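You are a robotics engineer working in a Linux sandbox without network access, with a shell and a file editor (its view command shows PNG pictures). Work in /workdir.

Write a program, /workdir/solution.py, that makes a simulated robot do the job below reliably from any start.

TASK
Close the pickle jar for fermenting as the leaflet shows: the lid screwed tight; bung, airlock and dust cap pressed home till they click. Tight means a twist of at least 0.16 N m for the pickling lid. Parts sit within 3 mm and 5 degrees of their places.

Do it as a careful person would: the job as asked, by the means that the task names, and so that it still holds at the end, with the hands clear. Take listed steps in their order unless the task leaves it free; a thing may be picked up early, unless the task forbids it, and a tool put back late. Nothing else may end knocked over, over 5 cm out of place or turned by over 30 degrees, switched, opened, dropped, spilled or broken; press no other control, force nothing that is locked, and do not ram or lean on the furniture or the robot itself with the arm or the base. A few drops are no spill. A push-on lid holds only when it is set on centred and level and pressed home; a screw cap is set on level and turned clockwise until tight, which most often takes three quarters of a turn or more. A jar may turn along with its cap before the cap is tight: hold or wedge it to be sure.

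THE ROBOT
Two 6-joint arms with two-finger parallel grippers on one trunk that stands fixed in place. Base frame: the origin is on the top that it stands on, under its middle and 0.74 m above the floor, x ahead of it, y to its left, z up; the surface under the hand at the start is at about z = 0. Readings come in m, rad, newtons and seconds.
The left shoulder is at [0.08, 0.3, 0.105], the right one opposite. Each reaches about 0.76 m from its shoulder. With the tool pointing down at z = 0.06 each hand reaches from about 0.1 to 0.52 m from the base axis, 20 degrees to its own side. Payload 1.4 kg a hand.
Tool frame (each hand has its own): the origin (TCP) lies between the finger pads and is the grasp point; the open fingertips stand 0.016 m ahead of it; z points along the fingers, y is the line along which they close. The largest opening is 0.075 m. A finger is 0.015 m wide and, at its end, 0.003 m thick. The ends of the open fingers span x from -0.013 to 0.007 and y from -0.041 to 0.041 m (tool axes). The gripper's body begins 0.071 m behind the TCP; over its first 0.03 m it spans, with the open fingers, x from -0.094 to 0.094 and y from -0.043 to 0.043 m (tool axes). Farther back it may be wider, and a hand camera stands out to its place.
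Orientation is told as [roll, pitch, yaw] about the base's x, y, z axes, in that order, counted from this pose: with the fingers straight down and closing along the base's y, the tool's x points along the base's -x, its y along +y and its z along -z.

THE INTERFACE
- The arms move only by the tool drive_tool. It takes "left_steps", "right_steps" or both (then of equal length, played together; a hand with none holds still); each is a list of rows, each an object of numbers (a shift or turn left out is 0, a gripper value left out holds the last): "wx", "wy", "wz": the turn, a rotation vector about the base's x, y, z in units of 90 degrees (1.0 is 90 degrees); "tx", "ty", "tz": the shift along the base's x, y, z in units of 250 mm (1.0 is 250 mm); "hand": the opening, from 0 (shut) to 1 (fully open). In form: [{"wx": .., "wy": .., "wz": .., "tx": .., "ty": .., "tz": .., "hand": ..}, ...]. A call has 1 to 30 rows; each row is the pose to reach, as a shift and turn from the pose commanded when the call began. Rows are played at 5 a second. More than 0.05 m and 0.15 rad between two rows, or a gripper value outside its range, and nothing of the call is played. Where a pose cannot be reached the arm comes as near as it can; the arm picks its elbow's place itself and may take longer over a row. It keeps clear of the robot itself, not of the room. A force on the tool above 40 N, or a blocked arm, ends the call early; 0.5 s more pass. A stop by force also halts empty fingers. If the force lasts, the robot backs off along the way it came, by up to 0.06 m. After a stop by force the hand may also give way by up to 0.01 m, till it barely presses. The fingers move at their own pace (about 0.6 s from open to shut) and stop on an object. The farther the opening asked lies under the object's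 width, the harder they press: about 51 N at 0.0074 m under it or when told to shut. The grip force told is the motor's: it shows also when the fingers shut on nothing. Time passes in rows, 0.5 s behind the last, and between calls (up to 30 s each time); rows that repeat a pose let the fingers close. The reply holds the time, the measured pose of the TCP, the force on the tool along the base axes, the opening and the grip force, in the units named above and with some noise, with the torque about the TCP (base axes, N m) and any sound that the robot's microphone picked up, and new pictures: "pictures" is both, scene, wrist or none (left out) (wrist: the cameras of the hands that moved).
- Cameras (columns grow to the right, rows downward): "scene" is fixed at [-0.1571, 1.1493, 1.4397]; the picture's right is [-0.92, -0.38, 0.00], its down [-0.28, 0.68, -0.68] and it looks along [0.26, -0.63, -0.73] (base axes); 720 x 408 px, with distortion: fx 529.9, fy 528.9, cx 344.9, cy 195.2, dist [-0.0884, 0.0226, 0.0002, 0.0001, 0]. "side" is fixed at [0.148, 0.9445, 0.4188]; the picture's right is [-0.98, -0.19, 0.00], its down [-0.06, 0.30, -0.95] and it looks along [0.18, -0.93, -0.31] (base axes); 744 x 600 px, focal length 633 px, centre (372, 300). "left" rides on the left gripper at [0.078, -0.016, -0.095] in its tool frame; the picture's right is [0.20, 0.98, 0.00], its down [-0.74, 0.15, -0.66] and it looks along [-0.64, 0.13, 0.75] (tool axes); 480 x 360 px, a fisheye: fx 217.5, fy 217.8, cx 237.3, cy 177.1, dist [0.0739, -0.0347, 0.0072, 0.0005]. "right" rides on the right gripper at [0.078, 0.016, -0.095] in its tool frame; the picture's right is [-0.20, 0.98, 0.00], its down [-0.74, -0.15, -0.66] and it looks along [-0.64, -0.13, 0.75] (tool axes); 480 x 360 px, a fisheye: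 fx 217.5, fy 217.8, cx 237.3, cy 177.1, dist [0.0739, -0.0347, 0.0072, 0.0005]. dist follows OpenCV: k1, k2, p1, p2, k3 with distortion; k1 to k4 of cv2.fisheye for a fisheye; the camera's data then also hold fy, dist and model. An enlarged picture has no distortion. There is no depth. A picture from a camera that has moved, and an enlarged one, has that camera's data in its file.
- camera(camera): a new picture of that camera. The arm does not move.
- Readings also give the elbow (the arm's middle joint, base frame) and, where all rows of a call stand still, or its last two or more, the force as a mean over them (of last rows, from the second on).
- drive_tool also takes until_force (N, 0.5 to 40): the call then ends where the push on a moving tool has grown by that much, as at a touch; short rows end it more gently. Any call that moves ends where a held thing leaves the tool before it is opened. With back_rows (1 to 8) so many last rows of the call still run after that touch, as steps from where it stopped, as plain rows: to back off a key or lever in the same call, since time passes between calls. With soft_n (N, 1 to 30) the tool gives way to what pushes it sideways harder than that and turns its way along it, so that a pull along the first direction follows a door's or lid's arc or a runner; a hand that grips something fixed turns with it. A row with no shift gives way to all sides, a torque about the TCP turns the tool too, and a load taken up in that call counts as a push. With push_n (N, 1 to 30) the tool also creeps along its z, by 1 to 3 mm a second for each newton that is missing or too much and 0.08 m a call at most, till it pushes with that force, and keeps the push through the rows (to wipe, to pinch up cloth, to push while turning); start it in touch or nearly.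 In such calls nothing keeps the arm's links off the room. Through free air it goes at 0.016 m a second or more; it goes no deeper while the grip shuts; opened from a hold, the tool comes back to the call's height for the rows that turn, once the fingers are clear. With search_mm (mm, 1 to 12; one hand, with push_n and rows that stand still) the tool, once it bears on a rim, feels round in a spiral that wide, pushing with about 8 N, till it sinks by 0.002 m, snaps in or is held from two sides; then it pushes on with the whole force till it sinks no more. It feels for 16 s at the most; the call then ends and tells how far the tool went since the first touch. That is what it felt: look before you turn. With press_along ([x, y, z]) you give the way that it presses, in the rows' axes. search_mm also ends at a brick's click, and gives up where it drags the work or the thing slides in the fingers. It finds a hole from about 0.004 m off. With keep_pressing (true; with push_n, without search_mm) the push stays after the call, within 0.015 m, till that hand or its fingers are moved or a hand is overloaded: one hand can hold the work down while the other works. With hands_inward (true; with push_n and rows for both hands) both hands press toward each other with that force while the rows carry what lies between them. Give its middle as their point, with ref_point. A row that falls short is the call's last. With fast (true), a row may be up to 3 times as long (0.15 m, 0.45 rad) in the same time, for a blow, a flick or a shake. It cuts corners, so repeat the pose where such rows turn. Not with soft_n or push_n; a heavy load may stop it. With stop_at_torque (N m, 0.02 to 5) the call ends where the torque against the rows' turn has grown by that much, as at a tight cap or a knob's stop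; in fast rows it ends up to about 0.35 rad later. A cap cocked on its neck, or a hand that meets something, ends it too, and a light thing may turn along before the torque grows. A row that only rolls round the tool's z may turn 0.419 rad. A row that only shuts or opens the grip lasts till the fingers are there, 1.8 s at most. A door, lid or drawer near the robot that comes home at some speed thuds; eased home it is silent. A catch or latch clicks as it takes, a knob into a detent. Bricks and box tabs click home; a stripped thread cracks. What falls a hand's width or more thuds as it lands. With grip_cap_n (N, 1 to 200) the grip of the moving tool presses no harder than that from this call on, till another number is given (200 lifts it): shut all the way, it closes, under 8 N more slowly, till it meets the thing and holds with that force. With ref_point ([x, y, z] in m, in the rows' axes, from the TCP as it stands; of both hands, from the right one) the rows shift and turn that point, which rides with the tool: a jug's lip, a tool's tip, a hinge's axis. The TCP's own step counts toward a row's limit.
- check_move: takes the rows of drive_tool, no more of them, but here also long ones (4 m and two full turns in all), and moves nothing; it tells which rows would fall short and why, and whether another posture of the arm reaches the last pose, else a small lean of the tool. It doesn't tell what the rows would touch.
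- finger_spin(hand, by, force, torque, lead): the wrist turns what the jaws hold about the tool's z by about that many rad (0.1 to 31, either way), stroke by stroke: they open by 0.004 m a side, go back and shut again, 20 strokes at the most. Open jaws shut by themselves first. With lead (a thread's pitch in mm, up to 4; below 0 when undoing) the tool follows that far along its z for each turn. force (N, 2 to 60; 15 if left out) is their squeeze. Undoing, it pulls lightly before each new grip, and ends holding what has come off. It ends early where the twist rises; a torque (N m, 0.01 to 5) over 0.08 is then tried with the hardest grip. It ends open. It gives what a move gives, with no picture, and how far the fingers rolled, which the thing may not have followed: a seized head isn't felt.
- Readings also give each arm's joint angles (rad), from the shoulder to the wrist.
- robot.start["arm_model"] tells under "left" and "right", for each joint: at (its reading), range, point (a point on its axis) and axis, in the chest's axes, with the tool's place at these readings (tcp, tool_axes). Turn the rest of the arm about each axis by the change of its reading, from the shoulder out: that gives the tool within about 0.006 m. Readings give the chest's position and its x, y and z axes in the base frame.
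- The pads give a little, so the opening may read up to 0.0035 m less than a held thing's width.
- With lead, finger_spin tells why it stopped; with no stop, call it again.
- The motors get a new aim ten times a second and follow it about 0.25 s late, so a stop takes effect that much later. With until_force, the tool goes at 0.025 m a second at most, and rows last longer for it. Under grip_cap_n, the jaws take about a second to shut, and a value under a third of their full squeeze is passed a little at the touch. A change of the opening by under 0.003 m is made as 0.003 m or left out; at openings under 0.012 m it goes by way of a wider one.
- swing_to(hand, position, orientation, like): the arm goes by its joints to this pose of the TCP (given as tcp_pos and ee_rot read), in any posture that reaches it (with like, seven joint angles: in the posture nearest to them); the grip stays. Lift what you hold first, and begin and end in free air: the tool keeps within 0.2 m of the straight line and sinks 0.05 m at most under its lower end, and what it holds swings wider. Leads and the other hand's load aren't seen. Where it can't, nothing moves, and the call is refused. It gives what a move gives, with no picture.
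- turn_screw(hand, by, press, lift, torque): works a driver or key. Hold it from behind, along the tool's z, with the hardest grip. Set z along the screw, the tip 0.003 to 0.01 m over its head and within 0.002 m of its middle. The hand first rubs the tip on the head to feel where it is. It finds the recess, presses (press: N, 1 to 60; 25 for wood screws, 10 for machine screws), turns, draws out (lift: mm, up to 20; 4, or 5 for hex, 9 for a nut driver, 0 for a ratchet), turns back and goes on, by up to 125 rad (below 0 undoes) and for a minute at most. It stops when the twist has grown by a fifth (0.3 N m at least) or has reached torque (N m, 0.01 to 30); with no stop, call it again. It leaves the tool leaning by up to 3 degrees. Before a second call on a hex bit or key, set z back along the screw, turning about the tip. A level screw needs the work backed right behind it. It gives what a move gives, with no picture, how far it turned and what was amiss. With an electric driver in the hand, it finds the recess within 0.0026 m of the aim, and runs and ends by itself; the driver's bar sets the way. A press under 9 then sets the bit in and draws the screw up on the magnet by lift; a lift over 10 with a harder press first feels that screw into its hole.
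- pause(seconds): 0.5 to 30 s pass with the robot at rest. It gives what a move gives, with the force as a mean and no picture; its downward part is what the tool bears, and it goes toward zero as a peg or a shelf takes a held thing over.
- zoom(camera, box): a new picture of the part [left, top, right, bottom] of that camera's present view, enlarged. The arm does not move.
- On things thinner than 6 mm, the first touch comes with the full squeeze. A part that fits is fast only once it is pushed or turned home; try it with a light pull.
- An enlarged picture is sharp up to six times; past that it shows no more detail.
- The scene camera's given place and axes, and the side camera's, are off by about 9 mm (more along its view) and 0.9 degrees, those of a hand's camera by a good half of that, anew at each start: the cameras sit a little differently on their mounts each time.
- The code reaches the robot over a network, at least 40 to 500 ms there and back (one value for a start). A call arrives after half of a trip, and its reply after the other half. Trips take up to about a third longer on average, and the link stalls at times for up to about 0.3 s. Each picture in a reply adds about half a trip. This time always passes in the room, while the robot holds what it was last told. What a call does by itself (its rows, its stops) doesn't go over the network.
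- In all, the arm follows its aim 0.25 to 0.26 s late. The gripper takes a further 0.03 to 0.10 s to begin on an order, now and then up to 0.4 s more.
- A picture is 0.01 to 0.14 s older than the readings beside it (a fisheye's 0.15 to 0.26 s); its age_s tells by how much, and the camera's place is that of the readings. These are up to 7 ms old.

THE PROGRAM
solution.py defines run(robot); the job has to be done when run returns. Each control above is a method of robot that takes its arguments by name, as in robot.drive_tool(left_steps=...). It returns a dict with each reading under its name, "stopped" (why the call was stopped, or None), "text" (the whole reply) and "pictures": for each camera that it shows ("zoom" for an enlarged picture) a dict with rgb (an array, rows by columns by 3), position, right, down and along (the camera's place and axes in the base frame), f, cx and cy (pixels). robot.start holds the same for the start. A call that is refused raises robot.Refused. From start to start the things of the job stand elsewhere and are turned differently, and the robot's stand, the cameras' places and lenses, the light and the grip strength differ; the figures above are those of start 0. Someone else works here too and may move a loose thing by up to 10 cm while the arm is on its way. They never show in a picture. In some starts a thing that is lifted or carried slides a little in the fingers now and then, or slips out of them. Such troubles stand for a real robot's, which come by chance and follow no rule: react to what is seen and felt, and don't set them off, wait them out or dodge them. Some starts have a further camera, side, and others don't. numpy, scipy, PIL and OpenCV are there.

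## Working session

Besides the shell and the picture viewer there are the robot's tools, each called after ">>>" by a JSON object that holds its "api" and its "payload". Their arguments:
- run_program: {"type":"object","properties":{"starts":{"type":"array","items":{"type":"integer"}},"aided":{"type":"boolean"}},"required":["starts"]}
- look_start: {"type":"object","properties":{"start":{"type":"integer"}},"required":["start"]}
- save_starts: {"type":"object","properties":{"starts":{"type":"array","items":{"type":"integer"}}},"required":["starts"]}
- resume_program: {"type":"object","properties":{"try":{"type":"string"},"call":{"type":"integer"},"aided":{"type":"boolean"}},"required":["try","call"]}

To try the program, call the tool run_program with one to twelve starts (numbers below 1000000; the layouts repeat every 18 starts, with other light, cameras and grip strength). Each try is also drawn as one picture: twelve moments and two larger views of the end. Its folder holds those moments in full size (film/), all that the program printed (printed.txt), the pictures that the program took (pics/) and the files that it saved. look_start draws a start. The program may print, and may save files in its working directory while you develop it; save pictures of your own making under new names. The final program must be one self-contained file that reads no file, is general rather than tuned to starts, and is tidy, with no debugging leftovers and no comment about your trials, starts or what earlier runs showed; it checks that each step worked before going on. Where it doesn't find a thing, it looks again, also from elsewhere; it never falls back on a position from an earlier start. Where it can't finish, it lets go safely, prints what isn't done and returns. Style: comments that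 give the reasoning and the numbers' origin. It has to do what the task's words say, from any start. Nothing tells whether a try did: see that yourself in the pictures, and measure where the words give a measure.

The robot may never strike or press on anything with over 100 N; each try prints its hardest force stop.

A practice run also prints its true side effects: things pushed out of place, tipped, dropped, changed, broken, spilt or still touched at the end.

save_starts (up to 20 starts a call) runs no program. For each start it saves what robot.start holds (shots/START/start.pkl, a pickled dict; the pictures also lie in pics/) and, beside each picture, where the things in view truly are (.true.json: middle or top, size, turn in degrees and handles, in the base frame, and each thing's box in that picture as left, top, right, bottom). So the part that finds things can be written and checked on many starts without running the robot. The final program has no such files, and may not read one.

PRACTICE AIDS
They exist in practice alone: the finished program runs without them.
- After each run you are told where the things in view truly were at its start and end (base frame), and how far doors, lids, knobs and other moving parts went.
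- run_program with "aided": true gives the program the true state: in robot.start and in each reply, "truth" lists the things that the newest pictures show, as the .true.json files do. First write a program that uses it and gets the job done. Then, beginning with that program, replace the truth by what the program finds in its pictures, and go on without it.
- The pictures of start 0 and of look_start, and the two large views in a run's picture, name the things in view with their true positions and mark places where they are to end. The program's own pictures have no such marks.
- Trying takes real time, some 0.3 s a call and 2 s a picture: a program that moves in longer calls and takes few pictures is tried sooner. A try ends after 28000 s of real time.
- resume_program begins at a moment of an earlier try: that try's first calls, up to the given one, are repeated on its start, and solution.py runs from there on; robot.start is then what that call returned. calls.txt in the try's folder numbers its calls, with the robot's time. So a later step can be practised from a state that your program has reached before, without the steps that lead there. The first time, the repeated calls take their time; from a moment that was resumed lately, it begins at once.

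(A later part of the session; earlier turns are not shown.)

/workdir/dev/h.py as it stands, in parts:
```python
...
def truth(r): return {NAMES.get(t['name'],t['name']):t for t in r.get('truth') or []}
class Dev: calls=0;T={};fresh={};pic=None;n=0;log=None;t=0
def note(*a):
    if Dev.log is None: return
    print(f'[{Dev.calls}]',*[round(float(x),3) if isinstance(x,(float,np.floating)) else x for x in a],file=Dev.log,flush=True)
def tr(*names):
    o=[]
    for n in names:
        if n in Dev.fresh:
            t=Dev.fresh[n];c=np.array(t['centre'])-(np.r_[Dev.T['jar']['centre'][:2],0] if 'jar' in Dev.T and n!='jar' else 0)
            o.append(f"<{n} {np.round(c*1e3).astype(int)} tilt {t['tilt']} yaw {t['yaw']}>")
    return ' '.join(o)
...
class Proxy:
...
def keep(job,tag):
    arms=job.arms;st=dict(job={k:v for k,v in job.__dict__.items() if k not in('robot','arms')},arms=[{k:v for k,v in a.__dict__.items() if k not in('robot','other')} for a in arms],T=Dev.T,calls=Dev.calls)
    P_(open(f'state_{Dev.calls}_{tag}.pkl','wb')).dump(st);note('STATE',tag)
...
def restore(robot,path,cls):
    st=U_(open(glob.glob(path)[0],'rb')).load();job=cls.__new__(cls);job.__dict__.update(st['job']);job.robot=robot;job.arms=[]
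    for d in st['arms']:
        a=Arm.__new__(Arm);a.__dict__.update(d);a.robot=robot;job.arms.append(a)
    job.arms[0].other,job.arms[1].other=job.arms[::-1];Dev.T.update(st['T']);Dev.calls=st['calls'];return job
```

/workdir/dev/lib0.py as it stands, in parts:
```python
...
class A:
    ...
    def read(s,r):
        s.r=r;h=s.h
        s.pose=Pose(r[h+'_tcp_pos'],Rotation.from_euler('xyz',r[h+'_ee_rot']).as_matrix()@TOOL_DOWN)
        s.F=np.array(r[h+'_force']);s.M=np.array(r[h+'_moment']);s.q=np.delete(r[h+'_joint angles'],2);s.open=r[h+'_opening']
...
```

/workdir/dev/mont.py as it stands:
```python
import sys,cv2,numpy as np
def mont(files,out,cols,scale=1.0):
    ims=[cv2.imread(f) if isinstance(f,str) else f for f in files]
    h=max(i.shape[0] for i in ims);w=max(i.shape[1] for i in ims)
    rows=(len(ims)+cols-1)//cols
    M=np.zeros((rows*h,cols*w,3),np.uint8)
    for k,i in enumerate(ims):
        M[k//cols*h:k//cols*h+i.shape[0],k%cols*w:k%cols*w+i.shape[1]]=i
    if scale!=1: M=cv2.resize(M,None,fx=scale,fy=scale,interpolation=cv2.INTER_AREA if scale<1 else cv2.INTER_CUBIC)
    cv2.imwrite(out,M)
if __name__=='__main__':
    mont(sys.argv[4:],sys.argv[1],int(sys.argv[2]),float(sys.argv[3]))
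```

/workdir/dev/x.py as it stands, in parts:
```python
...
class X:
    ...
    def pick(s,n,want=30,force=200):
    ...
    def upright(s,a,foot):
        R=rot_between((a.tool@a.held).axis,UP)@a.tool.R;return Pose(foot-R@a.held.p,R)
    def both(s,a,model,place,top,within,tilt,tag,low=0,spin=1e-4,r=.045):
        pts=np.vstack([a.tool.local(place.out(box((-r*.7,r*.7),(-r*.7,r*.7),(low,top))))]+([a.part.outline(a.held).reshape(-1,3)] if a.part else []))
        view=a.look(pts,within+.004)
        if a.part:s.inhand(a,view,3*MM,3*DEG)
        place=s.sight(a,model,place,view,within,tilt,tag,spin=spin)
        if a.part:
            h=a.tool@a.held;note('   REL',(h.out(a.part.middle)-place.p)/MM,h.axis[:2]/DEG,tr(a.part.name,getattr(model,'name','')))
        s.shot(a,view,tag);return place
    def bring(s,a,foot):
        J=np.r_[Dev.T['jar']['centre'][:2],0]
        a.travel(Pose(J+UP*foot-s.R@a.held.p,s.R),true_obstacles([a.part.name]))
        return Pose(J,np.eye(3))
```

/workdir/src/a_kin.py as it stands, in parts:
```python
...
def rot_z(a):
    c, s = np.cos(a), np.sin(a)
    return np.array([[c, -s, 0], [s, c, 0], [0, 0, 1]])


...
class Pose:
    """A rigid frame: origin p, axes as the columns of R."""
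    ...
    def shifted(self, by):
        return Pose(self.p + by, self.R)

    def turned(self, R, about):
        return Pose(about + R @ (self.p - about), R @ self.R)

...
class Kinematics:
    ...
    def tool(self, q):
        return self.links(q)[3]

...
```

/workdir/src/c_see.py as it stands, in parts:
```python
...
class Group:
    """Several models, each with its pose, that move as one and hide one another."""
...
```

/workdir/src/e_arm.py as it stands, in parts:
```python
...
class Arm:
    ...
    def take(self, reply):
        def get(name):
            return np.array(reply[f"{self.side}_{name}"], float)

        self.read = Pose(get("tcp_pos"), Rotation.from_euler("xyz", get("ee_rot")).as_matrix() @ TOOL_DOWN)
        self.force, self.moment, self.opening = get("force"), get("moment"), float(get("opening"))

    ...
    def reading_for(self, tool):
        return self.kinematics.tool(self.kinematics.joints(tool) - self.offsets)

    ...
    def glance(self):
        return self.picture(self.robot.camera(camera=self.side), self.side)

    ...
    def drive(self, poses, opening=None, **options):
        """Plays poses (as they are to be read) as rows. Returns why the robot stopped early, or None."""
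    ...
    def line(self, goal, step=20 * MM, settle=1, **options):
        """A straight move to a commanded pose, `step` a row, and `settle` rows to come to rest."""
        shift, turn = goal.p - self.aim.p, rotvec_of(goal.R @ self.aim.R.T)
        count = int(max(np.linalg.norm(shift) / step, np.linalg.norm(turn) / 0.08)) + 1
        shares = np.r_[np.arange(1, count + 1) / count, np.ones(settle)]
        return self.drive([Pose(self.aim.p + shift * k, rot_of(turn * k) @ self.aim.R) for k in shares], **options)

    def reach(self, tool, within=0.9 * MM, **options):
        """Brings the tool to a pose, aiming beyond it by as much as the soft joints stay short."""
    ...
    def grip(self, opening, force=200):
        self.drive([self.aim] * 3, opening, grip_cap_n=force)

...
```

```bash
cd /workdir; for s in 0 4 5; do echo == $s; grep -E "STROKE|TURN|END|stop_at|'grip_cap_n': 25" runs/008_start$s/log.txt | cut -c1-260 | sed 's/ \[[^]]*\] \[[^]]*\] {/ {/'; done; grep "lid sup" runs/008_start4/log.txt | cut -c1-200
```

```text
== 0
[33] STROKE 0 <lid [  0   0 176] tilt 0 yaw 159.0> <jar [350 -70  86] tilt 0 yaw -90.0>
[35]    t=50 r 3r {'grip_cap_n': 25} -> [346.3,-72.1,211.2] F [-0.6,-0.6,0.1] M [-0.03,-0.19,-0.02] o 46.0 21.5  
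[36]    t=52 r 8r {'stop_at_torque': 0.35} -> [344.4,-68.8,212.5] F [-1.2,-1.,1.8] M [-0.14,-0.09,0.06] o 45.9 20.6  
[37]    TURN <lid [  0   0 176] tilt 0 yaw 120.0> <jar [350 -70  86] tilt 0 yaw -90.0>
[38]    t=55 r 8r {'stop_at_torque': 0.35} -> [344.7,-65.6,211.3] F [1.2,-0.7,1.] M [-0.23,0.08,0.07] o 45.9 21.6  
[39]    TURN <lid [  0   0 175] tilt 0 yaw 80.0> <jar [350 -70  86] tilt 0 yaw -90.0>
[42] STROKE 1 <lid [  0   0 175] tilt 0 yaw 80.0> <jar [350 -70  86] tilt 0 yaw -90.0>
[44]    t=64 r 3r {'grip_cap_n': 25} -> [346.9,-71.4,209.5] F [0.3,0.,0.4] M [-0.02,-0.04,0.] o 46.5 23.0  
[45]    t=67 r 8r {'stop_at_torque': 0.35} -> [344.9,-67.5,210.5] F [-0.6,-1.7,0.5] M [0.06,-0.08,0.02] o 46.5 22.6  
[46]    TURN <lid [  0   0 175] tilt 0 yaw 40.0> <jar [350 -70  86] tilt 0 yaw -90.0>
[47]    t=70 r 8r {'stop_at_torque': 0.35} -> [345.8,-65.5,209.5] F [-1.,-3.1,0.1] M [0.,-0.03,0.04] o 46.5 23.0  
[48]    TURN <lid [  0   0 174] tilt 0 yaw 0.0> <jar [350 -70  86] tilt 0 yaw -90.0>
[51] STROKE 2 <lid [  0   0 174] tilt 0 yaw 0.0> <jar [350 -70  86] tilt 0 yaw -90.0>
[53]    t=79 r 3r {'grip_cap_n': 25} -> [346.7,-71.9,208.1] F [0.4,-0.2,0.3] M [-0.03,0.05,-0.01] o 45.4 25.4  
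[54]    t=81 r 8r {'stop_at_torque': 0.35} -> [344.7,-67.9,209.3] F [0.,-1.6,1.1] M [0.01,-0.05,0.05] o 45.4 24.6  
[55]    TURN <lid [  0   0 174] tilt 0 yaw -40.0> <jar [350 -70  86] tilt 0 yaw -90.0>
[56]    t=84 r 8r {'stop_at_torque': 0.35} -> [344.9,-65.5,208.2] F [-1.3,-2.4,0.3] M [-0.04,-0.05,0.] o 45.4 24.3  
[57]    TURN <lid [  0   0 173] tilt 0 yaw -80.0> <jar [350 -70  86] tilt 0 yaw -90.0>
[60] STROKE 3 <lid [  0   0 173] tilt 0 yaw -80.0> <jar [350 -70  86] tilt 0 yaw -90.0>
[62]    t=94 r 3r {'grip_cap_n': 25} -> [346.3,-71.7,207.7] F [-0.1,-0.7,-0.4] M [0.01,0.,0.01] o 46.1 21.3  
[63]    t=96 r 8r {'stop_at_torque': 0.35} -> [344.8,-68.1,209.1] F [0.8,0.7,1.1] M [-0.14,-0.01,0.04] o 46.1 21.9  
[64]    TURN <lid [  0   0 173] tilt 0 yaw -120.0> <jar [350 -70  86] tilt 0 yaw -90.0>
[65]    t=99 r 8r {'stop_at_torque': 0.35} -> [345.7,-65.5,207.3] F [-2.2,-1.7,1.1] M [-0.14,-0.01,0.06] o 46.1 21.7  
[66]    TURN <lid [  0   0 172] tilt 0 yaw -159.0> <jar [350 -70  86] tilt 0 yaw -90.0>
[69] STROKE 4 <lid [  0   0 172] tilt 0 yaw -159.0> <jar [350 -70  86] tilt 0 yaw -90.0>
[71]    t=108 r 3r {'grip_cap_n': 25} -> [345.9,-71.7,206.9] F [0.3,-0.5,-0.3] M [-0.01,0.,-0.03] o 46.5 22.9  
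[72]    t=110 r 8r {'stop_at_torque': 0.35} -> [345.,-69.,208.2] F [0.2,1.5,2.8] M [-0.25,-0.15,0.04] o 46.5 22.5  
[73]    TURN <lid [  0   0 172] tilt 0 yaw 162.0> <jar [350 -70  86] tilt 0 yaw -90.0>
[74]    t=113 r 8r {'stop_at_torque': 0.35} -> [344.9,-65.5,206.4] F [-0.5,-2.6,1.3] M [-0.15,-0.01,0.04] o 46.5 22.6  
[75]    TURN <lid [  0   0 171] tilt 0 yaw 121.0> <jar [350 -70  86] tilt 0 yaw -90.0>
[78] STROKE 5 <lid [  0   0 171] tilt 0 yaw 121.0> <jar [350 -70  86] tilt 0 yaw -90.0>
[80]    t=123 r 3r {'grip_cap_n': 25} -> [346.4,-71.4,205.4] F [1.2,-0.3,0.4] M [0.03,0.09,0.04] o 45.2 25.4  
[81]    t=126 r 8r {'stop_at_torque': 0.35} -> [345.1,-68.,206.8] F [-0.3,-2.6,-0.3] M [0.18,0.12,0.23] o 45.2 25.4  
[82]    TURN <lid [  0   0 170] tilt 0 yaw 82.0> <jar [350 -70  86] tilt 0 yaw -90.0>
[83]    t=128 r 8r {'stop_at_torque': 0.35} -> [346.6,-66.5,206.2] F [1.1,0.8,1.1] M [-0.01,0.02,-0.2] o 45.2 24.9 stopped in row 5 (right hand): the torque grew by the amount asked; the commanded pose is now the measured one {'st
[84]    TURN <lid [  0   0 170] tilt 0 yaw 68.0> <jar [350 -70  86] tilt 0 yaw -91.0>
[87] END <lid [  0   0 170] tilt 0 yaw 68.0> <jar [350 -70  86] tilt 0 yaw -91.0>
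== 4
[31] STROKE 0 <lid [  0   0 176] tilt 0 yaw 88.0> <jar [400 -20  86] tilt 0 yaw -90.0>
[33]    t=51 l 3r {'grip_cap_n': 25} -> [391.7,-26.6,213.2] F [-1.2,1.7,0.7] M [-0.23,-0.05,-0.02] o 46.5 26.4  
[34]    t=54 l 8r {'stop_at_torque': 0.35} -> [395.6,-22.4,214.1] F [3.7,-2.,-0.3] M [-0.14,0.16,0.07] o 46.5 25.9  
[35]    TURN <lid [  0   0 176] tilt 0 yaw 49.0> <jar [400 -20  86] tilt 0 yaw -90.0>
[36]    t=57 l 8r {'stop_at_torque': 0.35} -> [401.3,-20.2,211.7] F [-2.,0.1,-0.7] M [-0.15,0.13,0.05] o 46.5 26.1  
[37]    TURN <lid [  0   1 176] tilt 0 yaw 9.0> <jar [399 -20  86] tilt 0 yaw -90.0>
[40] STROKE 1 <lid [  0   0 175] tilt 0 yaw 9.0> <jar [400 -20  86] tilt 0 yaw -90.0>
[42]    t=67 l 3r {'grip_cap_n': 25} -> [391.1,-26.3,212.3] F [-0.4,1.1,0.] M [-0.16,-0.07,-0.06] o 45.6 25.1  
[43]    t=70 l 8r {'stop_at_torque': 0.35} -> [394.7,-22.3,213.4] F [2.3,-1.3,-0.1] M [-0.17,0.17,0.09] o 45.5 25.6  
[44]    TURN <lid [  0   0 175] tilt 0 yaw -29.0> <jar [400 -20  86] tilt 0 yaw -90.0>
[45]    t=73 l 8r {'stop_at_torque': 0.35} -> [401.4,-19.9,210.5] F [-1.3,0.2,-0.3] M [-0.24,0.11,0.06] o 45.4 24.6  
[46]    TURN <lid [  0   0 174] tilt 0 yaw -69.0> <jar [400 -20  86] tilt 0 yaw -90.0>
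[49] STROKE 2 <lid [  0   0 174] tilt 0 yaw -69.0> <jar [400 -20  86] tilt 0 yaw -90.0>
[51]    t=84 l 3r {'grip_cap_n': 25} -> [391.5,-26.8,210.8] F [-0.1,2.5,0.5] M [-0.18,-0.05,0.] o 46.3 26.0  
[52]    t=86 l 8r {'stop_at_torque': 0.35} -> [395.4,-23.,211.5] F [-0.8,1.7,-5.2] M [-0.23,0.09,-0.03] o 46.3 26.4  
[53]    TURN <lid [  0   0 174] tilt 0 yaw -109.0> <jar [400 -20  86] tilt 0 yaw -90.0>
[54]    t=89 l 8r {'stop_at_torque': 0.35} -> [401.5,-20.5,208.9] F [-1.2,-0.7,-1.] M [-0.12,0.12,0.06] o 46.3 26.0  
[55]    TURN <lid [  0   0 173] tilt 0 yaw -149.0> <jar [400 -20  86] tilt 0 yaw -90.0>
[58] STROKE 3 <lid [  0   0 173] tilt 0 yaw -149.0> <jar [400 -20  86] tilt 0 yaw -90.0>
[60]    t=100 l 3r {'grip_cap_n': 25} -> [390.8,-26.4,210.9] F [-1.2,2.7,-0.5] M [-0.18,-0.01,-0.02] o 46.5 25.7  
[61]    t=102 l 8r {'stop_at_torque': 0.35} -> [394.7,-22.1,211.5] F [-0.6,1.3,-4.1] M [-0.2,-0.01,-0.02] o 46.5 25.8  
[62]    TURN <lid [  0   0 173] tilt 0 yaw 172.0> <jar [400 -20  86] tilt 0 yaw -90.0>
[63]    t=105 l 8r {'stop_at_torque': 0.35} -> [400.2,-20.1,209.] F [-0.8,0.3,0.2] M [-0.09,0.31,0.05] o 46.5 25.8  
[64]    TURN <lid [  0   0 172] tilt 0 yaw 132.0> <jar [399 -20  86] tilt 0 yaw -90.0>
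[67] STROKE 4 <lid [  0   0 172] tilt 0 yaw 132.0> <jar [400 -20  86] tilt 0 yaw -90.0>
[69]    t=116 l 3r {'grip_cap_n': 25} -> [392.,-26.5,209.4] F [0.,-0.8,1.5] M [0.04,0.09,0.01] o 45.2 25.4  
[70]    t=118 l 8r {'stop_at_torque': 0.35} -> [395.5,-22.8,210.5] F [2.2,-1.3,-0.2] M [-0.14,0.17,0.06] o 45.2 25.7  
[71]    TURN <lid [  0   0 172] tilt 0 yaw 93.0> <jar [400 -20  86] tilt 0 yaw -90.0>
[72]    t=121 l 8r {'stop_at_torque': 0.35} -> [401.1,-20.4,207.9] F [-1.2,0.1,0.1] M [-0.17,0.23,0.03] o 45.2 25.2  
[73]    TURN <lid [  0   0 171] tilt 0 yaw 53.0> <jar [399 -20  86] tilt 0 yaw -90.0>
[76] STROKE 5 <lid [  0   0 171] tilt 0 yaw 53.0> <jar [400 -20  86] tilt 0 yaw -90.0>
[78]    t=132 l 3r {'grip_cap_n': 25} -> [391.7,-26.3,207.3] F [-0.2,0.5,0.] M [-0.12,-0.1,-0.02] o 46.5 26.1  
[79]    t=134 l 8r {'stop_at_torque': 0.35} -> [394.9,-22.4,208.1] F [1.7,-2.4,-1.2] M [-0.1,0.04,0.21] o 46.5 26.0  
[80]    TURN <lid [  0   0 170] tilt 0 yaw 14.0> <jar [399 -20  86] tilt 0 yaw -91.0>
[81]    t=137 l 8r {'stop_at_torque': 0.35} -> [398.7,-19.7,206.8] F [0.6,-0.2,1.6] M [0.02,0.04,-0.19] o 46.5 26.7 stopped in row 5 (left hand): the torque grew by the amount asked; the commanded pose is now the measured one {'s
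[82]    TURN <lid [  0   0 170] tilt 0 yaw -3.0> <jar [400 -20  86] tilt 0 yaw -92.0>
[85] END <lid [  0   0 170] tilt 0 yaw -3.0> <jar [400 -20  86] tilt 0 yaw -92.0>
== 5
[28] STROKE 0 <lid [  0   0 176] tilt 0 yaw -140.0> <jar [350 -20  86] tilt 0 yaw -90.0>
[30]    t=35 l 3r {'grip_cap_n': 25} -> [347.8,-17.9,196.] F [2.,0.2,2.5] M [-0.13,0.13,-0.03] o 45.9 25.6  
[31]    t=38 l 8r {'stop_at_torque': 0.35} -> [349.9,-16.1,195.2] F [3.2,-2.2,0.9] M [-0.11,0.33,0.1] o 45.9 25.5  
[32]    TURN <lid [  0   0 176] tilt 0 yaw -179.0> <jar [350 -20  86] tilt 0 yaw -90.0>
[33]    t=40 l 8r {'stop_at_torque': 0.35} -> [352.5,-14.5,194.1] F [0.1,-0.4,0.5] M [0.12,0.3,0.07] o 45.9 24.4  
[34]    TURN <lid [ -1   1 176] tilt 1 yaw 141.0> <jar [349 -20  86] tilt 1 yaw -90.0>
[37] STROKE 1 <lid [  0   0 175] tilt 0 yaw 141.0> <jar [350 -20  86] tilt 0 yaw -90.0>
[39]    t=48 l 3r {'grip_cap_n': 25} -> [346.9,-17.8,195.1] F [0.,1.6,-0.7] M [-0.24,-0.07,-0.04] o 46.8 23.3  
[40]    t=50 l 8r {'stop_at_torque': 0.35} -> [349.6,-14.7,193.8] F [-0.2,0.8,0.5] M [-0.28,0.04,0.04] o 46.8 22.7  
[41]    TURN <lid [  0   0 175] tilt 0 yaw 102.0> <jar [350 -20  86] tilt 0 yaw -90.0>
[42]    t=52 l 8r {'stop_at_torque': 0.35} -> [352.8,-14.2,192.7] F [-0.4,0.5,-0.1] M [-0.06,0.25,0.03] o 46.8 23.2  
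[43]    TURN <lid [ -1   0 174] tilt 0 yaw 62.0> <jar [350 -20  86] tilt 0 yaw -90.0>
[46] STROKE 2 <lid [  0   0 174] tilt 0 yaw 62.0> <jar [350 -20  86] tilt 0 yaw -90.0>
[48]    t=61 l 3r {'grip_cap_n': 25} -> [346.4,-17.4,194.7] F [-0.7,1.8,0.3] M [-0.22,-0.1,-0.02] o 46.2 23.1  
[49]    t=63 l 8r {'stop_at_torque': 0.35} -> [348.6,-14.7,193.5] F [0.1,0.5,0.2] M [-0.29,0.14,0.02] o 46.2 22.4  
[50]    TURN <lid [  0   0 174] tilt 0 yaw 24.0> <jar [350 -20  86] tilt 0 yaw -90.0>
[51]    t=65 l 8r {'stop_at_torque': 0.35} -> [352.6,-13.9,192.2] F [-0.6,2.4,0.1] M [-0.12,0.25,0.06] o 46.2 22.4  
[52]    TURN <lid [ -1   0 173] tilt 0 yaw -16.0> <jar [350 -20  86] tilt 0 yaw -90.0>
[55] STROKE 3 <lid [  0   0 173] tilt 0 yaw -16.0> <jar [350 -20  86] tilt 0 yaw -90.0>
[57]    t=74 l 3r {'grip_cap_n': 25} -> [347.,-17.6,192.7] F [-0.9,1.8,-0.3] M [-0.27,-0.04,-0.06] o 46.5 24.0  
[58]    t=76 l 8r {'stop_at_torque': 0.35} -> [349.6,-15.1,191.6] F [1.1,-1.9,0.] M [-0.14,0.14,0.06] o 46.5 23.4  
[59]    TURN <lid [  0   0 173] tilt 0 yaw -55.0> <jar [350 -20  86] tilt 0 yaw -90.0>
[60]    t=78 l 8r {'stop_at_torque': 0.35} -> [352.3,-14.1,190.4] F [-1.2,1.6,-0.4] M [0.,0.28,0.07] o 46.2 22.9  
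[61]    TURN <lid [  0   0 172] tilt 0 yaw -95.0> <jar [349 -20  86] tilt 0 yaw -90.0>
[64] STROKE 4 <lid [  0   0 172] tilt 0 yaw -95.0> <jar [350 -20  86] tilt 0 yaw -90.0>
[66]    t=87 l 3r {'grip_cap_n': 25} -> [346.9,-17.7,192.6] F [-0.6,1.1,0.1] M [0.01,-0.03,-0.03] o 46.8 23.2  
[67]    t=89 l 8r {'stop_at_torque': 0.35} -> [349.2,-15.3,191.4] F [-1.1,0.3,-0.3] M [-0.27,0.13,0.07] o 46.8 22.9  
[68]    TURN <lid [  0   0 172] tilt 0 yaw -134.0> <jar [350 -20  86] tilt 0 yaw -90.0>
[69]    t=91 l 8r {'stop_at_torque': 0.35} -> [352.4,-14.8,190.1] F [-0.5,0.6,-0.2] M [-0.13,0.33,0.05] o 46.8 22.8  
[70]    TURN <lid [  0   0 171] tilt 0 yaw -173.0> <jar [350 -20  86] tilt 0 yaw -90.0>
[73] STROKE 5 <lid [  0   0 171] tilt 0 yaw -173.0> <jar [350 -20  86] tilt 0 yaw -90.0>
[75]    t=99 l 3r {'grip_cap_n': 25} -> [347.1,-17.8,190.2] F [-0.7,1.9,0.8] M [-0.25,-0.09,-0.06] o 45.6 23.5  
[76]    t=102 l 8r {'stop_at_torque': 0.35} -> [349.4,-14.8,189.1] F [2.7,-2.6,0.1] M [0.02,0.2,0.09] o 45.6 23.8  
[77]    TURN <lid [  0   0 170] tilt 0 yaw 148.0> <jar [349 -20  86] tilt 0 yaw -90.0>
[78]    t=104 l 8r {'stop_at_torque': 0.35} -> [352.,-14.2,188.] F [1.7,-1.6,2.6] M [0.14,0.1,-0.13] o 45.6 24.1 stopped in row 5 (left hand): the torque grew by the amount asked; the commanded pose is now the measured one {'stopp
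[79]    TURN <lid [  0   0 170] tilt 0 yaw 128.0> <jar [350 -20  86] tilt 0 yaw -92.0>
[82] END <lid [  0   0 170] tilt 0 yaw 128.0> <jar [350 -20  86] tilt 0 yaw -92.0>
[6] lid sup 0.754 281 moved [-3.257  7.566  6.244] 3.401 at [480.676 125.247  -0.184] axis [-0.047 -0.004] off [ 0.   0.   0.1  3.  -0.4  1.8]
[10] lid sup 0.712 267 moved [-1.6   -0.237 -0.23 ] 0.238 at [479.29  123.83   -0.208] axis [-0.082 -0.008] off [-0.  -0.   0.1  3.1 -0.4  1.9]
[13] lid sup 0.741 258 moved [-0.194 -0.002 -0.314] 0.181 at [478.489 123.783  -0.2  ] axis [-0.077 -0.001] off [-0.  -0.   0.1  3.3 -0.4  1.9]
[16] held lid sup 0.73 237 moved [0.311 0.456 0.757] [-0.011 -0.047  0.008] axis [-0.074  0.045] <lid [ 90 147  21] tilt 0 yaw 107.0>
[18] held lid sup 0.753 237 moved [0.009 0.043 0.003] [-0.004 -0.028  0.003] axis [ 0.199 -0.035] <lid [ 90 147  69] tilt 0 yaw 107.0>
[20] held lid sup 0.378 247 moved [-0.031 -3.763 -5.31 ] [-0.182 -1.654  0.13 ] axis [-1.399  1.118] <lid [  7   0 205] tilt 4 yaw 88.0>
[24] held lid sup 0.793 242 moved [ 1.616 -5.539  6.366] [-0.396  4.854  0.229] axis [ 3.349 -3.53 ] <lid [  3  -1 190] tilt 5 yaw 88.0>
[27] held lid sup 0.782 242 moved [-0.051  0.038 -0.056] [ 0.013 -0.006 -0.01 ] axis [ 0.144 -0.19 ] <lid [ -2   2 189] tilt 1 yaw 88.0>
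[31] lid sup 0.712 259 moved [ 1.053  0.945 -1.184] 1.004 at [389.225 -18.603 156.588] axis [-0.047 -0.154] off [-0.   0.1  0.2  3.5 -0.2  2.8]
[40] lid sup 0.74 259 moved [ 0.505 -0.932  0.088] 0.232 at [389.174 -18.656 155.67 ] axis [ 0.002 -0.106] off [-0.   0.1  0.2  3.5 -0.2  2.9]
[49] lid sup 0.749 259 moved [-0.155 -0.958  0.247] 0.08 at [389.274 -19.087 154.732] axis [-0.006 -0.043] off [-0.   0.1  0.2  3.4 -0.2  2.9]
[58] lid sup 0.735 260 moved [ 0.568 -0.831  0.426] 0.039 at [389.541 -18.655 153.785] axis [ 0.022 -0.008] off [-0.   0.1  0.2  3.4 -0.2  2.9]
[67] lid sup 0.716 259 moved [ 0.252 -1.32   0.768] 0.038 at [390.022 -18.528 152.304] axis [-0.011  0.02 ] off [-0.   0.1  0.2  3.4 -0.2  2.9]
[76] lid sup 0.755 259 moved [-0.459 -1.069 -0.907] 0.042 at [388.959 -19.231 151.486] axis [-0.021 -0.018] off [-0.   0.1  0.2  3.4 -0.2  2.9]
```

```bash
cd /workdir; cat > solution.py <<'EOF'
exec(open('/workdir/dev/x.py').read())
def run(robot):
    robot=Proxy(robot);s=restore(robot,'/workdir/runs/008_start0/state_*stroke5.pkl',X);a=s.arms[s.a];L=PARTS['lid']
    place=a.tool@a.held;grasp=Pose(a.tool.p-place.p,a.tool.R)
    place=s.both(a,L,place,.042,.005,2*DEG,'lid')
    at=lambda h:a.reading_for(grasp.shifted(place.p).turned(rot_z((h+40)*DEG),place.p))
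    for k in range(2):
        a.drive([at(h) for h in list(np.arange(-40,40,6))+[40,40]])
        place=s.both(a,L,place,.042,.005,2*DEG,'lid');a.line(at(40));a.grip(0,200)
        for h in range(35,-41,-5):
            st=a.drive([at(h)]*2)
            if h%10==0: a.glance();note('   TURN',tr('lid','jar'))
            if st: return
        a.grip(.062)
EOF
```

```text
(no output)
```

>>> {"api": "resume_program", "payload": {"try": "008_start0", "call": 76, "aided": true}}

```text
start 0: the program ran to its end; ended at 161 s after 43 calls; force stops 0; side effects: none; picture: runs/009_start0/film.png
truly, at the start (base frame, m): pressing disc middle [0.39, 0.095, 0.02], turned -143.0 degrees; stoneware weight middle [0.457, 0.36, 0.014], turned -89.0 degrees; day ring middle [0.261, 0.198, 0.006], turned 167.0 degrees; airlock bell middle [0.259, -0.182, 0.017], turned -38.0 degrees; pickling lid middle [0.168, 0.085, 0.021], turned -165.0 degrees; rubber bung middle [0.533, -0.233, 0.013], turned -75.0 degrees; airlock middle [0.225, -0.331, 0.038], turned 50.0 degrees; dust cap middle [0.323, -0.414, 0.007], turned 67.0 degrees; airlock block middle [0.39, -0.29, 0.014], turned -90.0 degrees; pickle jar middle [0.35, -0.07, 0.086], turned -90.0 degrees; pickling leaflet middle [0.66, 0.245, 0.133], turned -92.0 degrees; canning jar middle [0.7, -0.49, 0.059], turned -76.0 degrees; canning jar middle [0.67, -0.6, 0.059], turned -101.0 degrees
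truly, at the end (base frame, m): pressing disc middle [0.39, 0.095, 0.02], turned -143.0 degrees; stoneware weight middle [0.457, 0.36, 0.014], turned -89.0 degrees; day ring middle [0.261, 0.198, 0.006], turned 167.0 degrees; airlock bell middle [0.259, -0.182, 0.017], turned -38.0 degrees; pickling lid middle [0.35, -0.07, 0.17], turned 67.0 degrees; rubber bung middle [0.533, -0.233, 0.013], turned -75.0 degrees; airlock middle [0.225, -0.331, 0.038], turned 50.0 degrees; dust cap middle [0.323, -0.414, 0.007], turned 67.0 degrees; pickle jar middle [0.35, -0.07, 0.086], turned -92.0 degrees; airlock block middle [0.39, -0.29, 0.014], turned -90.0 degrees
```

```bash
cd /workdir; ls runs | tail -2; grep -E "TURN| 2r " runs/009*/log.txt | sed 's/ \[[^]]*\] \[[^]]*\]  ->/ /; s/<jar \[[^]]*\]/jar/' | cut -c1-170
```

```text
008_start5
009_start0
[80]    t=121 r 2r  [345.5,-72.6,205.9] F [-0.5,0.,-0.1] M [-0.01,0.,-0.02] o 61.6 0.0  
[82]    t=124 r 2r  [345.6,-71.2,206.] F [0.1,0.7,2.1] M [-0.09,-0.06,0.05] o 44.9 51.0  
[83]    t=126 r 2r  [345.2,-70.7,206.1] F [0.9,0.3,2.3] M [-0.13,0.01,0.02] o 44.9 51.0  
[84]    TURN <lid [  0   0 171] tilt 0 yaw 112.0> jar tilt 0 yaw -90.0>
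[85]    t=127 r 2r  [345.,-70.4,206.5] F [1.,-0.1,2.8] M [-0.18,0.01,0.04] o 44.9 51.2  
[86]    t=128 r 2r  [344.9,-69.8,206.7] F [0.7,0.6,1.8] M [-0.18,0.03,0.05] o 44.9 51.1  
[87]    TURN <lid [  0   0 171] tilt 0 yaw 102.0> jar tilt 0 yaw -90.0>
[88]    t=130 r 2r  [344.7,-69.3,206.8] F [2.2,0.2,2.4] M [-0.2,0.11,0.07] o 44.9 50.6  
[89]    t=131 r 2r  [344.5,-68.6,206.6] F [-1.1,-1.5,-1.1] M [0.1,-0.14,0.05] o 44.9 50.8  
[90]    TURN <lid [  0   0 171] tilt 0 yaw 92.0> jar tilt 0 yaw -90.0>
[91]    t=132 r 2r  [344.3,-68.4,206.8] F [1.8,0.1,3.8] M [-0.07,0.13,0.12] o 44.9 51.4  
[92]    t=133 r 2r  [344.3,-68.1,206.6] F [-1.7,-3.6,0.4] M [0.18,-0.05,0.16] o 44.9 51.1  
[93]    TURN <lid [  0   0 170] tilt 0 yaw 83.0> jar tilt 0 yaw -90.0>
[94]    t=135 r 2r  [344.1,-67.6,206.5] F [0.5,-1.5,1.] M [-0.03,0.02,0.24] o 44.9 50.7  
[95]    t=136 r 2r  [344.,-67.1,206.8] F [0.3,-1.8,-0.5] M [0.13,-0.03,0.28] o 44.9 50.7  
[96]    TURN <lid [  0   0 170] tilt 0 yaw 73.0> jar tilt 0 yaw -91.0>
[97]    t=137 r 2r  [344.2,-66.9,206.6] F [0.2,-2.5,-0.4] M [0.04,-0.11,0.25] o 44.9 50.8  
[98]    t=138 r 2r  [344.9,-65.9,206.6] F [2.3,-3.3,-0.2] M [0.27,0.1,0.75] o 44.9 51.0  
[99]    TURN <lid [  0   0 170] tilt 0 yaw 67.0> jar tilt 0 yaw -92.0>
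[100]    t=140 r 2r  [345.5,-65.1,206.4] F [4.8,-3.,-0.2] M [0.32,0.17,1.09] o 45.2 51.0  
[101]    t=141 r 2r  [347.3,-64.2,206.1] F [5.3,-3.6,-0.2] M [0.24,0.,1.08] o 45.4 50.8  
[102]    TURN <lid [  0   0 170] tilt 0 yaw 67.0> jar tilt 0 yaw -92.0>
[103]    t=142 r 2r  [350.2,-64.3,206.5] F [4.6,-3.3,0.5] M [0.11,-0.05,0.55] o 44.2 47.5  
[104]    t=144 r 2r  [352.3,-64.3,206.9] F [5.7,-3.6,-0.6] M [0.08,-0.07,0.59] o 43.2 41.9  
[105]    TURN <lid [  0   0 170] tilt 0 yaw 67.0> jar tilt 0 yaw -92.0>
[109]    t=151 r 2r  [345.5,-71.3,204.4] F [0.5,0.8,1.] M [0.03,0.01,0.03] o 61.2 0.0  
[111]    t=154 r 2r  [345.2,-69.5,204.6] F [5.3,-1.8,0.5] M [0.1,0.56,1.02] o 45.2 51.4  
[112]    t=155 r 2r  [345.8,-68.2,204.8] F [5.5,-0.5,1.2] M [0.08,0.5,1.2] o 45.8 51.1  
[113]    TURN <lid [  0   0 170] tilt 0 yaw 67.0> jar tilt 0 yaw -92.0>
[114]    t=156 r 2r  [347.,-67.1,204.7] F [3.6,-0.5,0.4] M [0.06,0.19,1.12] o 45.8 51.2  
[115]    t=158 r 2r  [348.9,-65.,205.8] F [4.8,2.2,0.4] M [0.06,0.05,0.59] o 44.3 46.8  
[116]    TURN <lid [  0   0 170] tilt 0 yaw 67.0> jar tilt 0 yaw -92.0>
[117]    t=159 r 2r  [349.9,-63.6,206.7] F [4.8,1.9,0.] M [0.02,0.03,0.67] o 43.7 43.7  
[118]    t=160 r 2r  [347.,-66.4,207.3] F [0.4,-0.5,0.7] M [0.03,-0.02,-0.01] o 0.0 39.5 stopped in row 2 (right hand): the held thing left the tool; the commanded pose i
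[119]    TURN <lid [  0   0 170] tilt 0 yaw 67.0> jar tilt 0 yaw -92.0>
```

```bash
cd /workdir; cat > solution.py <<'EOF'
exec(open('/workdir/dev/x.py').read())
def run(robot):
    robot=Proxy(robot);s=restore(robot,'/workdir/runs/008_start5/state_*stroke5.pkl',X);Dev.calls=82;Dev.T.update(truth(robot.start))
    for a in s.arms: a.take(robot.start);a.aim=a.read
    SEAT=dict(lid=149,ring=167.2,bung=177,airlock=183,bell=215,cap=250)
    done=['lid']
    for n,entry in (('ring',191),('bung',191),('airlock',203),('bell',259),('cap',259)):
        stack=Group([(PARTS[k],ORIGIN.shifted(UP*SEAT[k]*MM)) for k in done if k not in('bell',)],UP*.18);stack.name='lid'
        a=s.pick(n,35)
        jar=s.bring(a,entry*MM+.03)
        jar=s.both(a,stack,jar,entry*MM,.015,3*DEG,n,.149)
        for z in (10,4,4):
            a.reach(s.upright(a,jar.p+UP*(entry+z)*MM),step=.005);jar=s.both(a,stack,jar,entry*MM,.004,2*DEG,n,.149)
        keep(s,n+'_over')
        depth=dict(ring=26,bung=24,airlock=30,bell=26,cap=18)[n]
        a.line(a.aim.shifted(-UP*depth*MM),step=.002,until_force=5)
        s.both(a,stack,jar,entry*MM,.004,2*DEG,n,.149)
        if n in('bung','airlock','cap'):
            for f in (10,18,26):
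                a.drive([a.aim]*10,push_n=f,press_along=[0,0,-1])
                s.both(a,stack,jar,entry*MM,.004,2*DEG,n,.149)
        a.grip(a.opening+.014);a.part=None
        a.line(a.aim.shifted(UP*.03),step=.01);s.both(a,stack,jar,entry*MM+.03,.004,2*DEG,n,.149);note('DONE',tr(*done,n,'jar'))
        done.append(n);keep(s,n+'_done')
EOF
```

```text
(no output)
```

>>> {"api": "resume_program", "payload": {"try": "008_start5", "call": 82, "aided": true}}

```text
start 5: the program ran to its end; ended at 336 s after 177 calls; force stops 0; side effects: none; picture: runs/010_start5/film.png
truly, at the start (base frame, m): pressing disc middle [0.221, 0.081, 0.02], turned -86.0 degrees; stoneware weight middle [0.311, 0.211, 0.014], turned -37.0 degrees; day ring middle [0.542, -0.036, 0.006], turned 164.0 degrees; airlock bell middle [0.319, -0.175, 0.017], turned 91.0 degrees; pickling lid middle [0.327, 0.375, 0.021], turned -76.0 degrees; rubber bung middle [0.494, -0.36, 0.013], turned -32.0 degrees; airlock middle [0.272, -0.336, 0.038], turned 146.0 degrees; dust cap middle [0.348, -0.417, 0.007], turned -170.0 degrees; airlock block middle [0.39, -0.24, 0.014], turned -90.0 degrees; pickling leaflet middle [0.628, 0.302, 0.133], turned -89.0 degrees; pickle jar middle [0.35, -0.02, 0.086], turned -90.0 degrees; canning jar middle [0.7, -0.44, 0.059], turned -76.0 degrees; canning jar middle [0.67, -0.55, 0.059], turned -101.0 degrees
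truly, at the end (base frame, m): pressing disc middle [0.221, 0.081, 0.02], turned -86.0 degrees; stoneware weight middle [0.311, 0.211, 0.014], turned -37.0 degrees; day ring middle [0.626, -0.036, 0.006], turned 162.0 degrees; airlock bell middle [0.241, -0.006, 0.014], turned -9.0 degrees; pickling lid middle [0.35, -0.02, 0.17], turned 130.0 degrees; rubber bung middle [0.234, -0.054, 0.017], turned -9.0 degrees; airlock middle [0.239, -0.023, 0.017], turned 171.0 degrees; dust cap middle [0.493, 0.173, 0.007], turned 79.0 degrees; pickle jar middle [0.35, -0.02, 0.086], turned -90.0 degrees; airlock block middle [0.39, -0.24, 0.014], turned -90.0 degrees; pickling leaflet middle [0.628, 0.302, 0.133], turned -89.0 degrees
```

```bash
cd /workdir; grep -E "plan|REL|DONE|until|push_n|grip_cap" runs/010*/log.txt | sed "s/, 'press_along': \[0, 0, -1\]//; s/the force on the tool changed.*got//" | cut -c1-330; python3 dev/mont.py dev/m1.png 6 .62 $(ls runs/010_start5/o/*.jpg | grep -v -E "hover|near" | awk 'NR%2==0' | head -24)
```

```text
[82] plan ring [1.26 1.   0.61 0.85 0.77]
[96]    t=127 r 3r [0.,0.,0.] [0.,0.,0.] {'grip_cap_n': 200} -> [563.7,-42.9,15.6] F [1.,0.9,2.8] M [-0.01,0.03,0.03] o 0.0 36.0  
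[101]    REL [ -6.231   1.684 220.45 ] [ 7.51  -3.422] <ring [276 -16   6] tilt 0 yaw 162.0> <lid [  0   0 170] tilt 0 yaw 128.0>
[105]    REL [ -0.757   4.45  206.24 ] [0.361 1.716] <ring [276 -16   6] tilt 0 yaw 162.0> <lid [  0   0 170] tilt 0 yaw 128.0>
[109]    REL [  2.033   1.439 203.637] [5.191 0.473] <ring [276 -16   6] tilt 0 yaw 162.0> <lid [  0   0 170] tilt 0 yaw 128.0>
[113]    REL [ -0.253   0.406 206.221] [-2.962 -1.184] <ring [276 -16   6] tilt 0 yaw 162.0> <lid [  0   0 170] tilt 0 yaw 128.0>
[114]    t=148 r 14r [0.,0.,-26.] [0.,0.,0.] {'until_force': 5} -> [339.8,-34.3,205.6] F [-0.8,1.1,-0.5] M [0.03,-0.05,-0.02] o 0.0 35.6 stopped in row 4 (right hand): "}
[115]    REL [  2.872   2.888 204.114] [-5.    -2.021] <ring [276 -16   6] tilt 0 yaw 162.0> <lid [  0   0 170] tilt 0 yaw 128.0>
[116]    t=150 r 3r [0.,0.,0.] [0.,0.,0.] {'grip_cap_n': 200} -> [340.6,-34.3,207.6] F [1.2,1.1,0.6] M [-0.01,-0.04,0.02] o 14.1 0.1  
[118] DONE <lid [  0   0 170] tilt 0 yaw 128.0> <ring [276 -16   6] tilt 0 yaw 162.0> <jar [350 -20  86] tilt 0 yaw -92.0>
[118] plan bung [ 1.3   1.    0.61 -0.14  0.77]
[132]    t=167 r 3r [0.,0.,0.] [0.,0.,0.] {'grip_cap_n': 200} -> [490.3,-358.1,28.8] F [0.3,-0.7,-0.6] M [-0.01,0.,0.] o 30.0 52.5  
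[137]    REL [ -6.682  -3.93  232.967] [-0.009  0.997] <bung [ -7  -4 234] tilt 1 yaw 20.0> <lid [  0   0 170] tilt 0 yaw 128.0>
[141]    REL [ -1.606  -0.325 213.219] [-0.107  0.104] <bung [ -1   0 214] tilt 0 yaw 21.0> <lid [  0   0 170] tilt 0 yaw 128.0>
[145]    REL [  0.164  -0.107 207.271] [ 0.122 -0.008] <bung [  0   0 207] tilt 0 yaw 21.0> <lid [  0   0 170] tilt 0 yaw 128.0>
[149]    REL [  0.54   -0.492 208.101] [0.058 0.113] <bung [  1   0 208] tilt 0 yaw 21.0> <lid [  0   0 170] tilt 0 yaw 128.0>
[150]    t=189 r 13r [0.,0.,-24.] [0.,0.,0.] {'until_force': 5} -> [351.2,-26.2,209.2] F [-0.4,-1.5,-0.9] M [0.03,0.01,0.01] o 31.5 52.1 stopped in row 11 (right hand): "}
[151]    REL [  0.208  -0.186 191.448] [-0.096 -0.175] <bung [  0   0 192] tilt 0 yaw 21.0> <lid [  0   0 170] tilt 0 yaw 128.0>
[152]    t=192 r 10r [0.,0.,0.] [0.,0.,0.] {'push_n': 10} -> [351.7,-25.9,207.4] F [-3.7,-3.1,11.] M [-0.09,0.07,0.] o 31.5 52.3  
[153]    REL [  0.608   0.476 191.208] [-0.81  -0.901] <bung [  1   0 191] tilt 1 yaw 21.0> <lid [  0   0 170] tilt 0 yaw 128.0>
[154]    t=195 r 10r [0.,0.,0.] [0.,0.,0.] {'push_n': 18} -> [352.1,-25.9,205.2] F [-4.9,-5.7,18.3] M [-0.1,0.08,0.] o 31.5 51.7  
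[155]    REL [  0.466   0.473 190.966] [-1.184 -1.365] <bung [  1   1 191] tilt 2 yaw 21.0> <lid [  0   0 170] tilt 0 yaw 128.0>
[156]    t=199 r 10r [0.,0.,0.] [0.,0.,0.] {'push_n': 26} -> [351.8,-26.4,197.8] F [-9.1,-8.9,26.2] M [-0.1,0.02,0.05] o 31.5 51.6  {'heard': 'snap'}
[157]    REL [  0.095   0.123 190.249] [0.254 0.333] <bung [  0   0 190] tilt 0 yaw 20.0> <lid [  0   0 170] tilt 0 yaw 128.0>
[158]    t=201 r 3r [0.,0.,0.] [0.,0.,0.] {'grip_cap_n': 200} -> [355.6,-22.,198.5] F [-8.7,-5.5,22.3] M [-0.3,-0.32,-0.2] o 44.4 0.0  
[160] DONE <lid [  0   0 170] tilt 0 yaw 129.0> <ring [276 -16   6] tilt 0 yaw 162.0> <bung [  0   0 190] tilt 0 yaw 21.0> <jar [350 -20  86] tilt 0 yaw -92.0>
[160] plan airlock [ 1.26  1.    0.61 -0.52  0.77]
[168]    t=213 r 3r [0.,0.,0.] [0.,0.,0.] {'grip_cap_n': 200} -> [272.4,-339.3,25.8] F [-1.,0.2,-0.6] M [0.01,0.,-0.02] o 34.2 52.0  
[173]    REL [ -5.408  -2.612 249.536] [1.802 3.4  ] <airlock [ -7  -4 252] tilt 2 yaw -141.0> <lid [  0   0 170] tilt 0 yaw 130.0>
[177]    REL [ -0.822   0.359 246.216] [-2.558 -0.362] <airlock [ -2  -1 248] tilt 3 yaw -141.0> <lid [  0   0 170] tilt 0 yaw 130.0>
[179]    REL [  1.16    0.686 230.739] [-1.523 -0.799] <airlock [  1  -1 231] tilt 1 yaw -141.0> <lid [  0   0 170] tilt 0 yaw 130.0>
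[181]    REL [  2.404   1.458 228.08 ] [2.338 2.243] <airlock [  2   1 229] tilt 4 yaw -141.0> <lid [  0   0 170] tilt 0 yaw 130.0>
[182]    t=231 r 17r [0.,0.,-30.] [0.,0.,0.] {'until_force': 5} -> [356.,-20.4,213.6] F [-0.8,-1.8,-1.3] M [0.01,-0.01,-0.01] o 34.2 52.1 stopped in row 6 (right hand): "}
[183]    REL [  3.06    2.197 224.999] [2.176 1.779] <airlock [  3   1 225] tilt 4 yaw -141.0> <lid [  0   0 170] tilt 0 yaw 130.0>
[184]    t=234 r 10r [0.,0.,0.] [0.,0.,0.] {'push_n': 10} -> [356.4,-20.3,210.4] F [-2.7,-2.1,11.] M [-0.01,-0.08,0.03] o 34.2 51.7  
[185]    REL [  2.878   2.283 223.148] [1.963 0.979] <airlock [  2   2 223] tilt 2 yaw -141.0> <lid [  0   0 170] tilt 0 yaw 130.0>
[186]    t=238 r 10r [0.,0.,0.] [0.,0.,0.] {'push_n': 18} -> [356.3,-20.7,207.4] F [-5.9,-5.8,17.5] M [-0.19,-0.22,-0.07] o 34.2 51.8  {'heard': 'snap, snap'}
[187]    REL [  1.458   1.019 221.332] [0.03 0.2 ] <airlock [  1   0 222] tilt 1 yaw -141.0> <lid [  0   0 170] tilt 0 yaw 129.0>
[188]    t=241 r 10r [0.,0.,0.] [0.,0.,0.] {'push_n': 26} -> [356.2,-21.3,200.2] F [-6.,-5.9,26.6] M [-0.35,-0.13,0.01] o 34.2 52.2  
[189]    REL [  1.159   1.029 221.215] [0.82  0.818] <airlock [  1   0 221] tilt 0 yaw -141.0> <lid [  0   0 170] tilt 0 yaw 129.0>
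[190]    t=243 r 3r [0.,0.,0.] [0.,0.,0.] {'grip_cap_n': 200} -> [357.,-18.9,199.7] F [-7.2,-4.5,22.9] M [-0.4,-0.29,-0.17] o 47.1 0.1  
[192] DONE <lid [  0   0 170] tilt 0 yaw 130.0> <ring [276 -16   6] tilt 0 yaw 162.0> <bung [  0   0 190] tilt 0 yaw 66.0> <airlock [  0   0 221] tilt 0 yaw -140.0> <jar [350 -20  86] tilt 0 yaw -90.0>
[192] plan bell [ 1.09  1.    0.7  -0.25  0.77]
[200]    t=258 r 3r [0.,0.,0.] [0.,0.,0.] {'grip_cap_n': 200} -> [319.,-178.,22.] F [-0.2,-0.4,0.1] M [0.01,0.,0.02] o 22.5 51.9  
[205]    REL [ -3.319  -7.7   287.582] [-0.165  0.316] <bell [ -5  -8 289] tilt 1 yaw 148.0> <lid [  0   0 170] tilt 0 yaw 130.0>
[209]    REL [ -3.624  -1.22  280.667] [0.072 0.239] <bell [ -4  -1 283] tilt 1 yaw 148.0> <lid [  0   0 170] tilt 0 yaw 130.0>
[213]    REL [  0.272   0.534 272.032] [5.929 4.598] <bell [ -2  -1 276] tilt 3 yaw 148.0> <lid [  0   0 170] tilt 0 yaw 130.0>
[217]    REL [ -1.049  -1.412 273.966] [ 1.177 -0.106] <bell [ -3  -3 277] tilt 4 yaw 148.0> <lid [  0   0 170] tilt 0 yaw 130.0>
[218]    t=281 r 15r [0.,0.,-26.] [0.,0.,0.] {'until_force': 5} -> [349.3,-27.8,280.1] F [-1.8,-1.8,-1.6] M [0.01,0.02,-0.02] o 22.2 52.3 stopped in row 4 (right hand): "}
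[219]    REL [ -0.672  -1.673 274.092] [ 1.204 -0.127] <bell [ -3  -3 277] tilt 4 yaw 148.0> <lid [  0   0 170] tilt 0 yaw 130.0>
[220]    t=284 r 3r [0.,0.,0.] [0.,0.,0.] {'grip_cap_n': 200} -> [349.3,-29.4,280.2] F [-0.7,0.,-1.4] M [0.05,0.02,0.01] o 35.4 0.2  
[222] DONE <lid [  0   0 170] tilt 0 yaw 130.0> <ring [276 -16   6] tilt 0 yaw 162.0> <bung [  0   0 190] tilt 0 yaw 66.0> <airlock [  0   0 221] tilt 0 yaw -140.0> <bell [  3   4 266] tilt 35 yaw 146.0> <jar [350 -20  86] tilt 0 yaw -90.0>
[222] plan cap [ 1.25  1.    0.7  -0.39  0.77]
[235]    t=301 r 3r [0.,0.,0.] [0.,0.,0.] {'grip_cap_n': 200} -> [346.1,-415.8,13.1] F [0.2,-0.3,2.4] M [0.04,0.01,-0.01] o 42.3 52.0  
[240]    REL [ -6.035 -12.468 295.786] [-1.748  0.164] <cap [ -3  -9 296] tilt 1 yaw -103.0> <lid [  0   0 170] tilt 0 yaw 130.0>
[244]    REL [  3.766   4.495 282.625] [-2.151 -2.788] <cap [  9   9 282] tilt 1 yaw -104.0> <lid [  0   0 170] tilt 0 yaw 130.0>
[246]    REL [  6.021   6.31  282.495] [-3.786 -2.821] <cap [ 14  12 282] tilt 1 yaw -104.0> <lid [  0   0 170] tilt 0 yaw 130.0>
[248]    REL [  6.432   6.699 282.328] [-3.754 -2.643] <cap [ 15  14 282] tilt 1 yaw -104.0> <lid [  1   0 170] tilt 0 yaw 130.0>
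[249]    t=320 r 11r [0.,0.,-18.] [0.,0.,0.] {'until_force': 5} -> [372.4,-6.9,293.] F [0.4,-0.7,3.] M [0.04,-0.01,0.] o 42.3 52.3 stopped in row 4 (right hand): "}
[250]    REL [  8.816   9.509 287.265] [-5.637 -4.707] <cap [ 19  19 285] tilt 3 yaw -104.0> <lid [  0   0 170] tilt 0 yaw 130.0>
[251]    t=324 r 10r [0.,0.,0.] [0.,0.,0.] {'push_n': 10} -> [375.6,-4.3,289.8] F [-1.3,-1.,9.2] M [-0.02,0.06,0.03] o 42.3 51.9  
[252]    REL [  8.368  10.047 286.659] [-7.99  -6.997] <cap [ 22  21 283] tilt 5 yaw -104.0> <lid [  0   0 170] tilt 0 yaw 130.0>
[253]    t=328 r 10r [0.,0.,0.] [0.,0.,0.] {'push_n': 18} -> [392.4,12.5,267.5] F [2.8,3.6,9.] M [0.03,-0.01,0.03] o 42.3 52.0  
[254]    REL [ 35.323  35.426 266.678] [-10.414  -9.66 ] <cap [ 41  40 263] tilt 11 yaw -103.0> <lid [ -1   0 170] tilt 0 yaw 130.0>
[255]    t=332 r 10r [0.,0.,0.] [0.,0.,0.] {'push_n': 26} -> [381.1,2.5,197.5] F [0.2,0.6,9.8] M [-0.06,0.15,0.01] o 42.0 51.0  {'heard': 'thud'}
[256]    REL [ 23.706  25.071 194.765] [-17.093  -7.922] <cap [ 29  28 191] tilt 20 yaw -98.0> <lid [  0   0 170] tilt 0 yaw 130.0>
[257]    t=334 r 3r [0.,0.,0.] [0.,0.,0.] {'grip_cap_n': 200} -> [371.6,-7.2,182.4] F [-0.2,0.6,1.6] M [0.03,0.01,-0.02] o 54.9 0.7  {'heard': 'thud'}
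[259] DONE <lid [  0   0 170] tilt 0 yaw 130.0> <ring [276 -16   6] tilt 0 yaw 162.0> <bung [-116  -34   17] tilt 90 yaw -9.0> <airlock [-111   -3   17] tilt 90 yaw 171.0> <bell [-109   14   14] tilt 90 yaw -9.0> <cap [143 193   7] tilt 0 yaw 79.0> <jar [350 -20  86] tilt 0 yaw -90.0>
```

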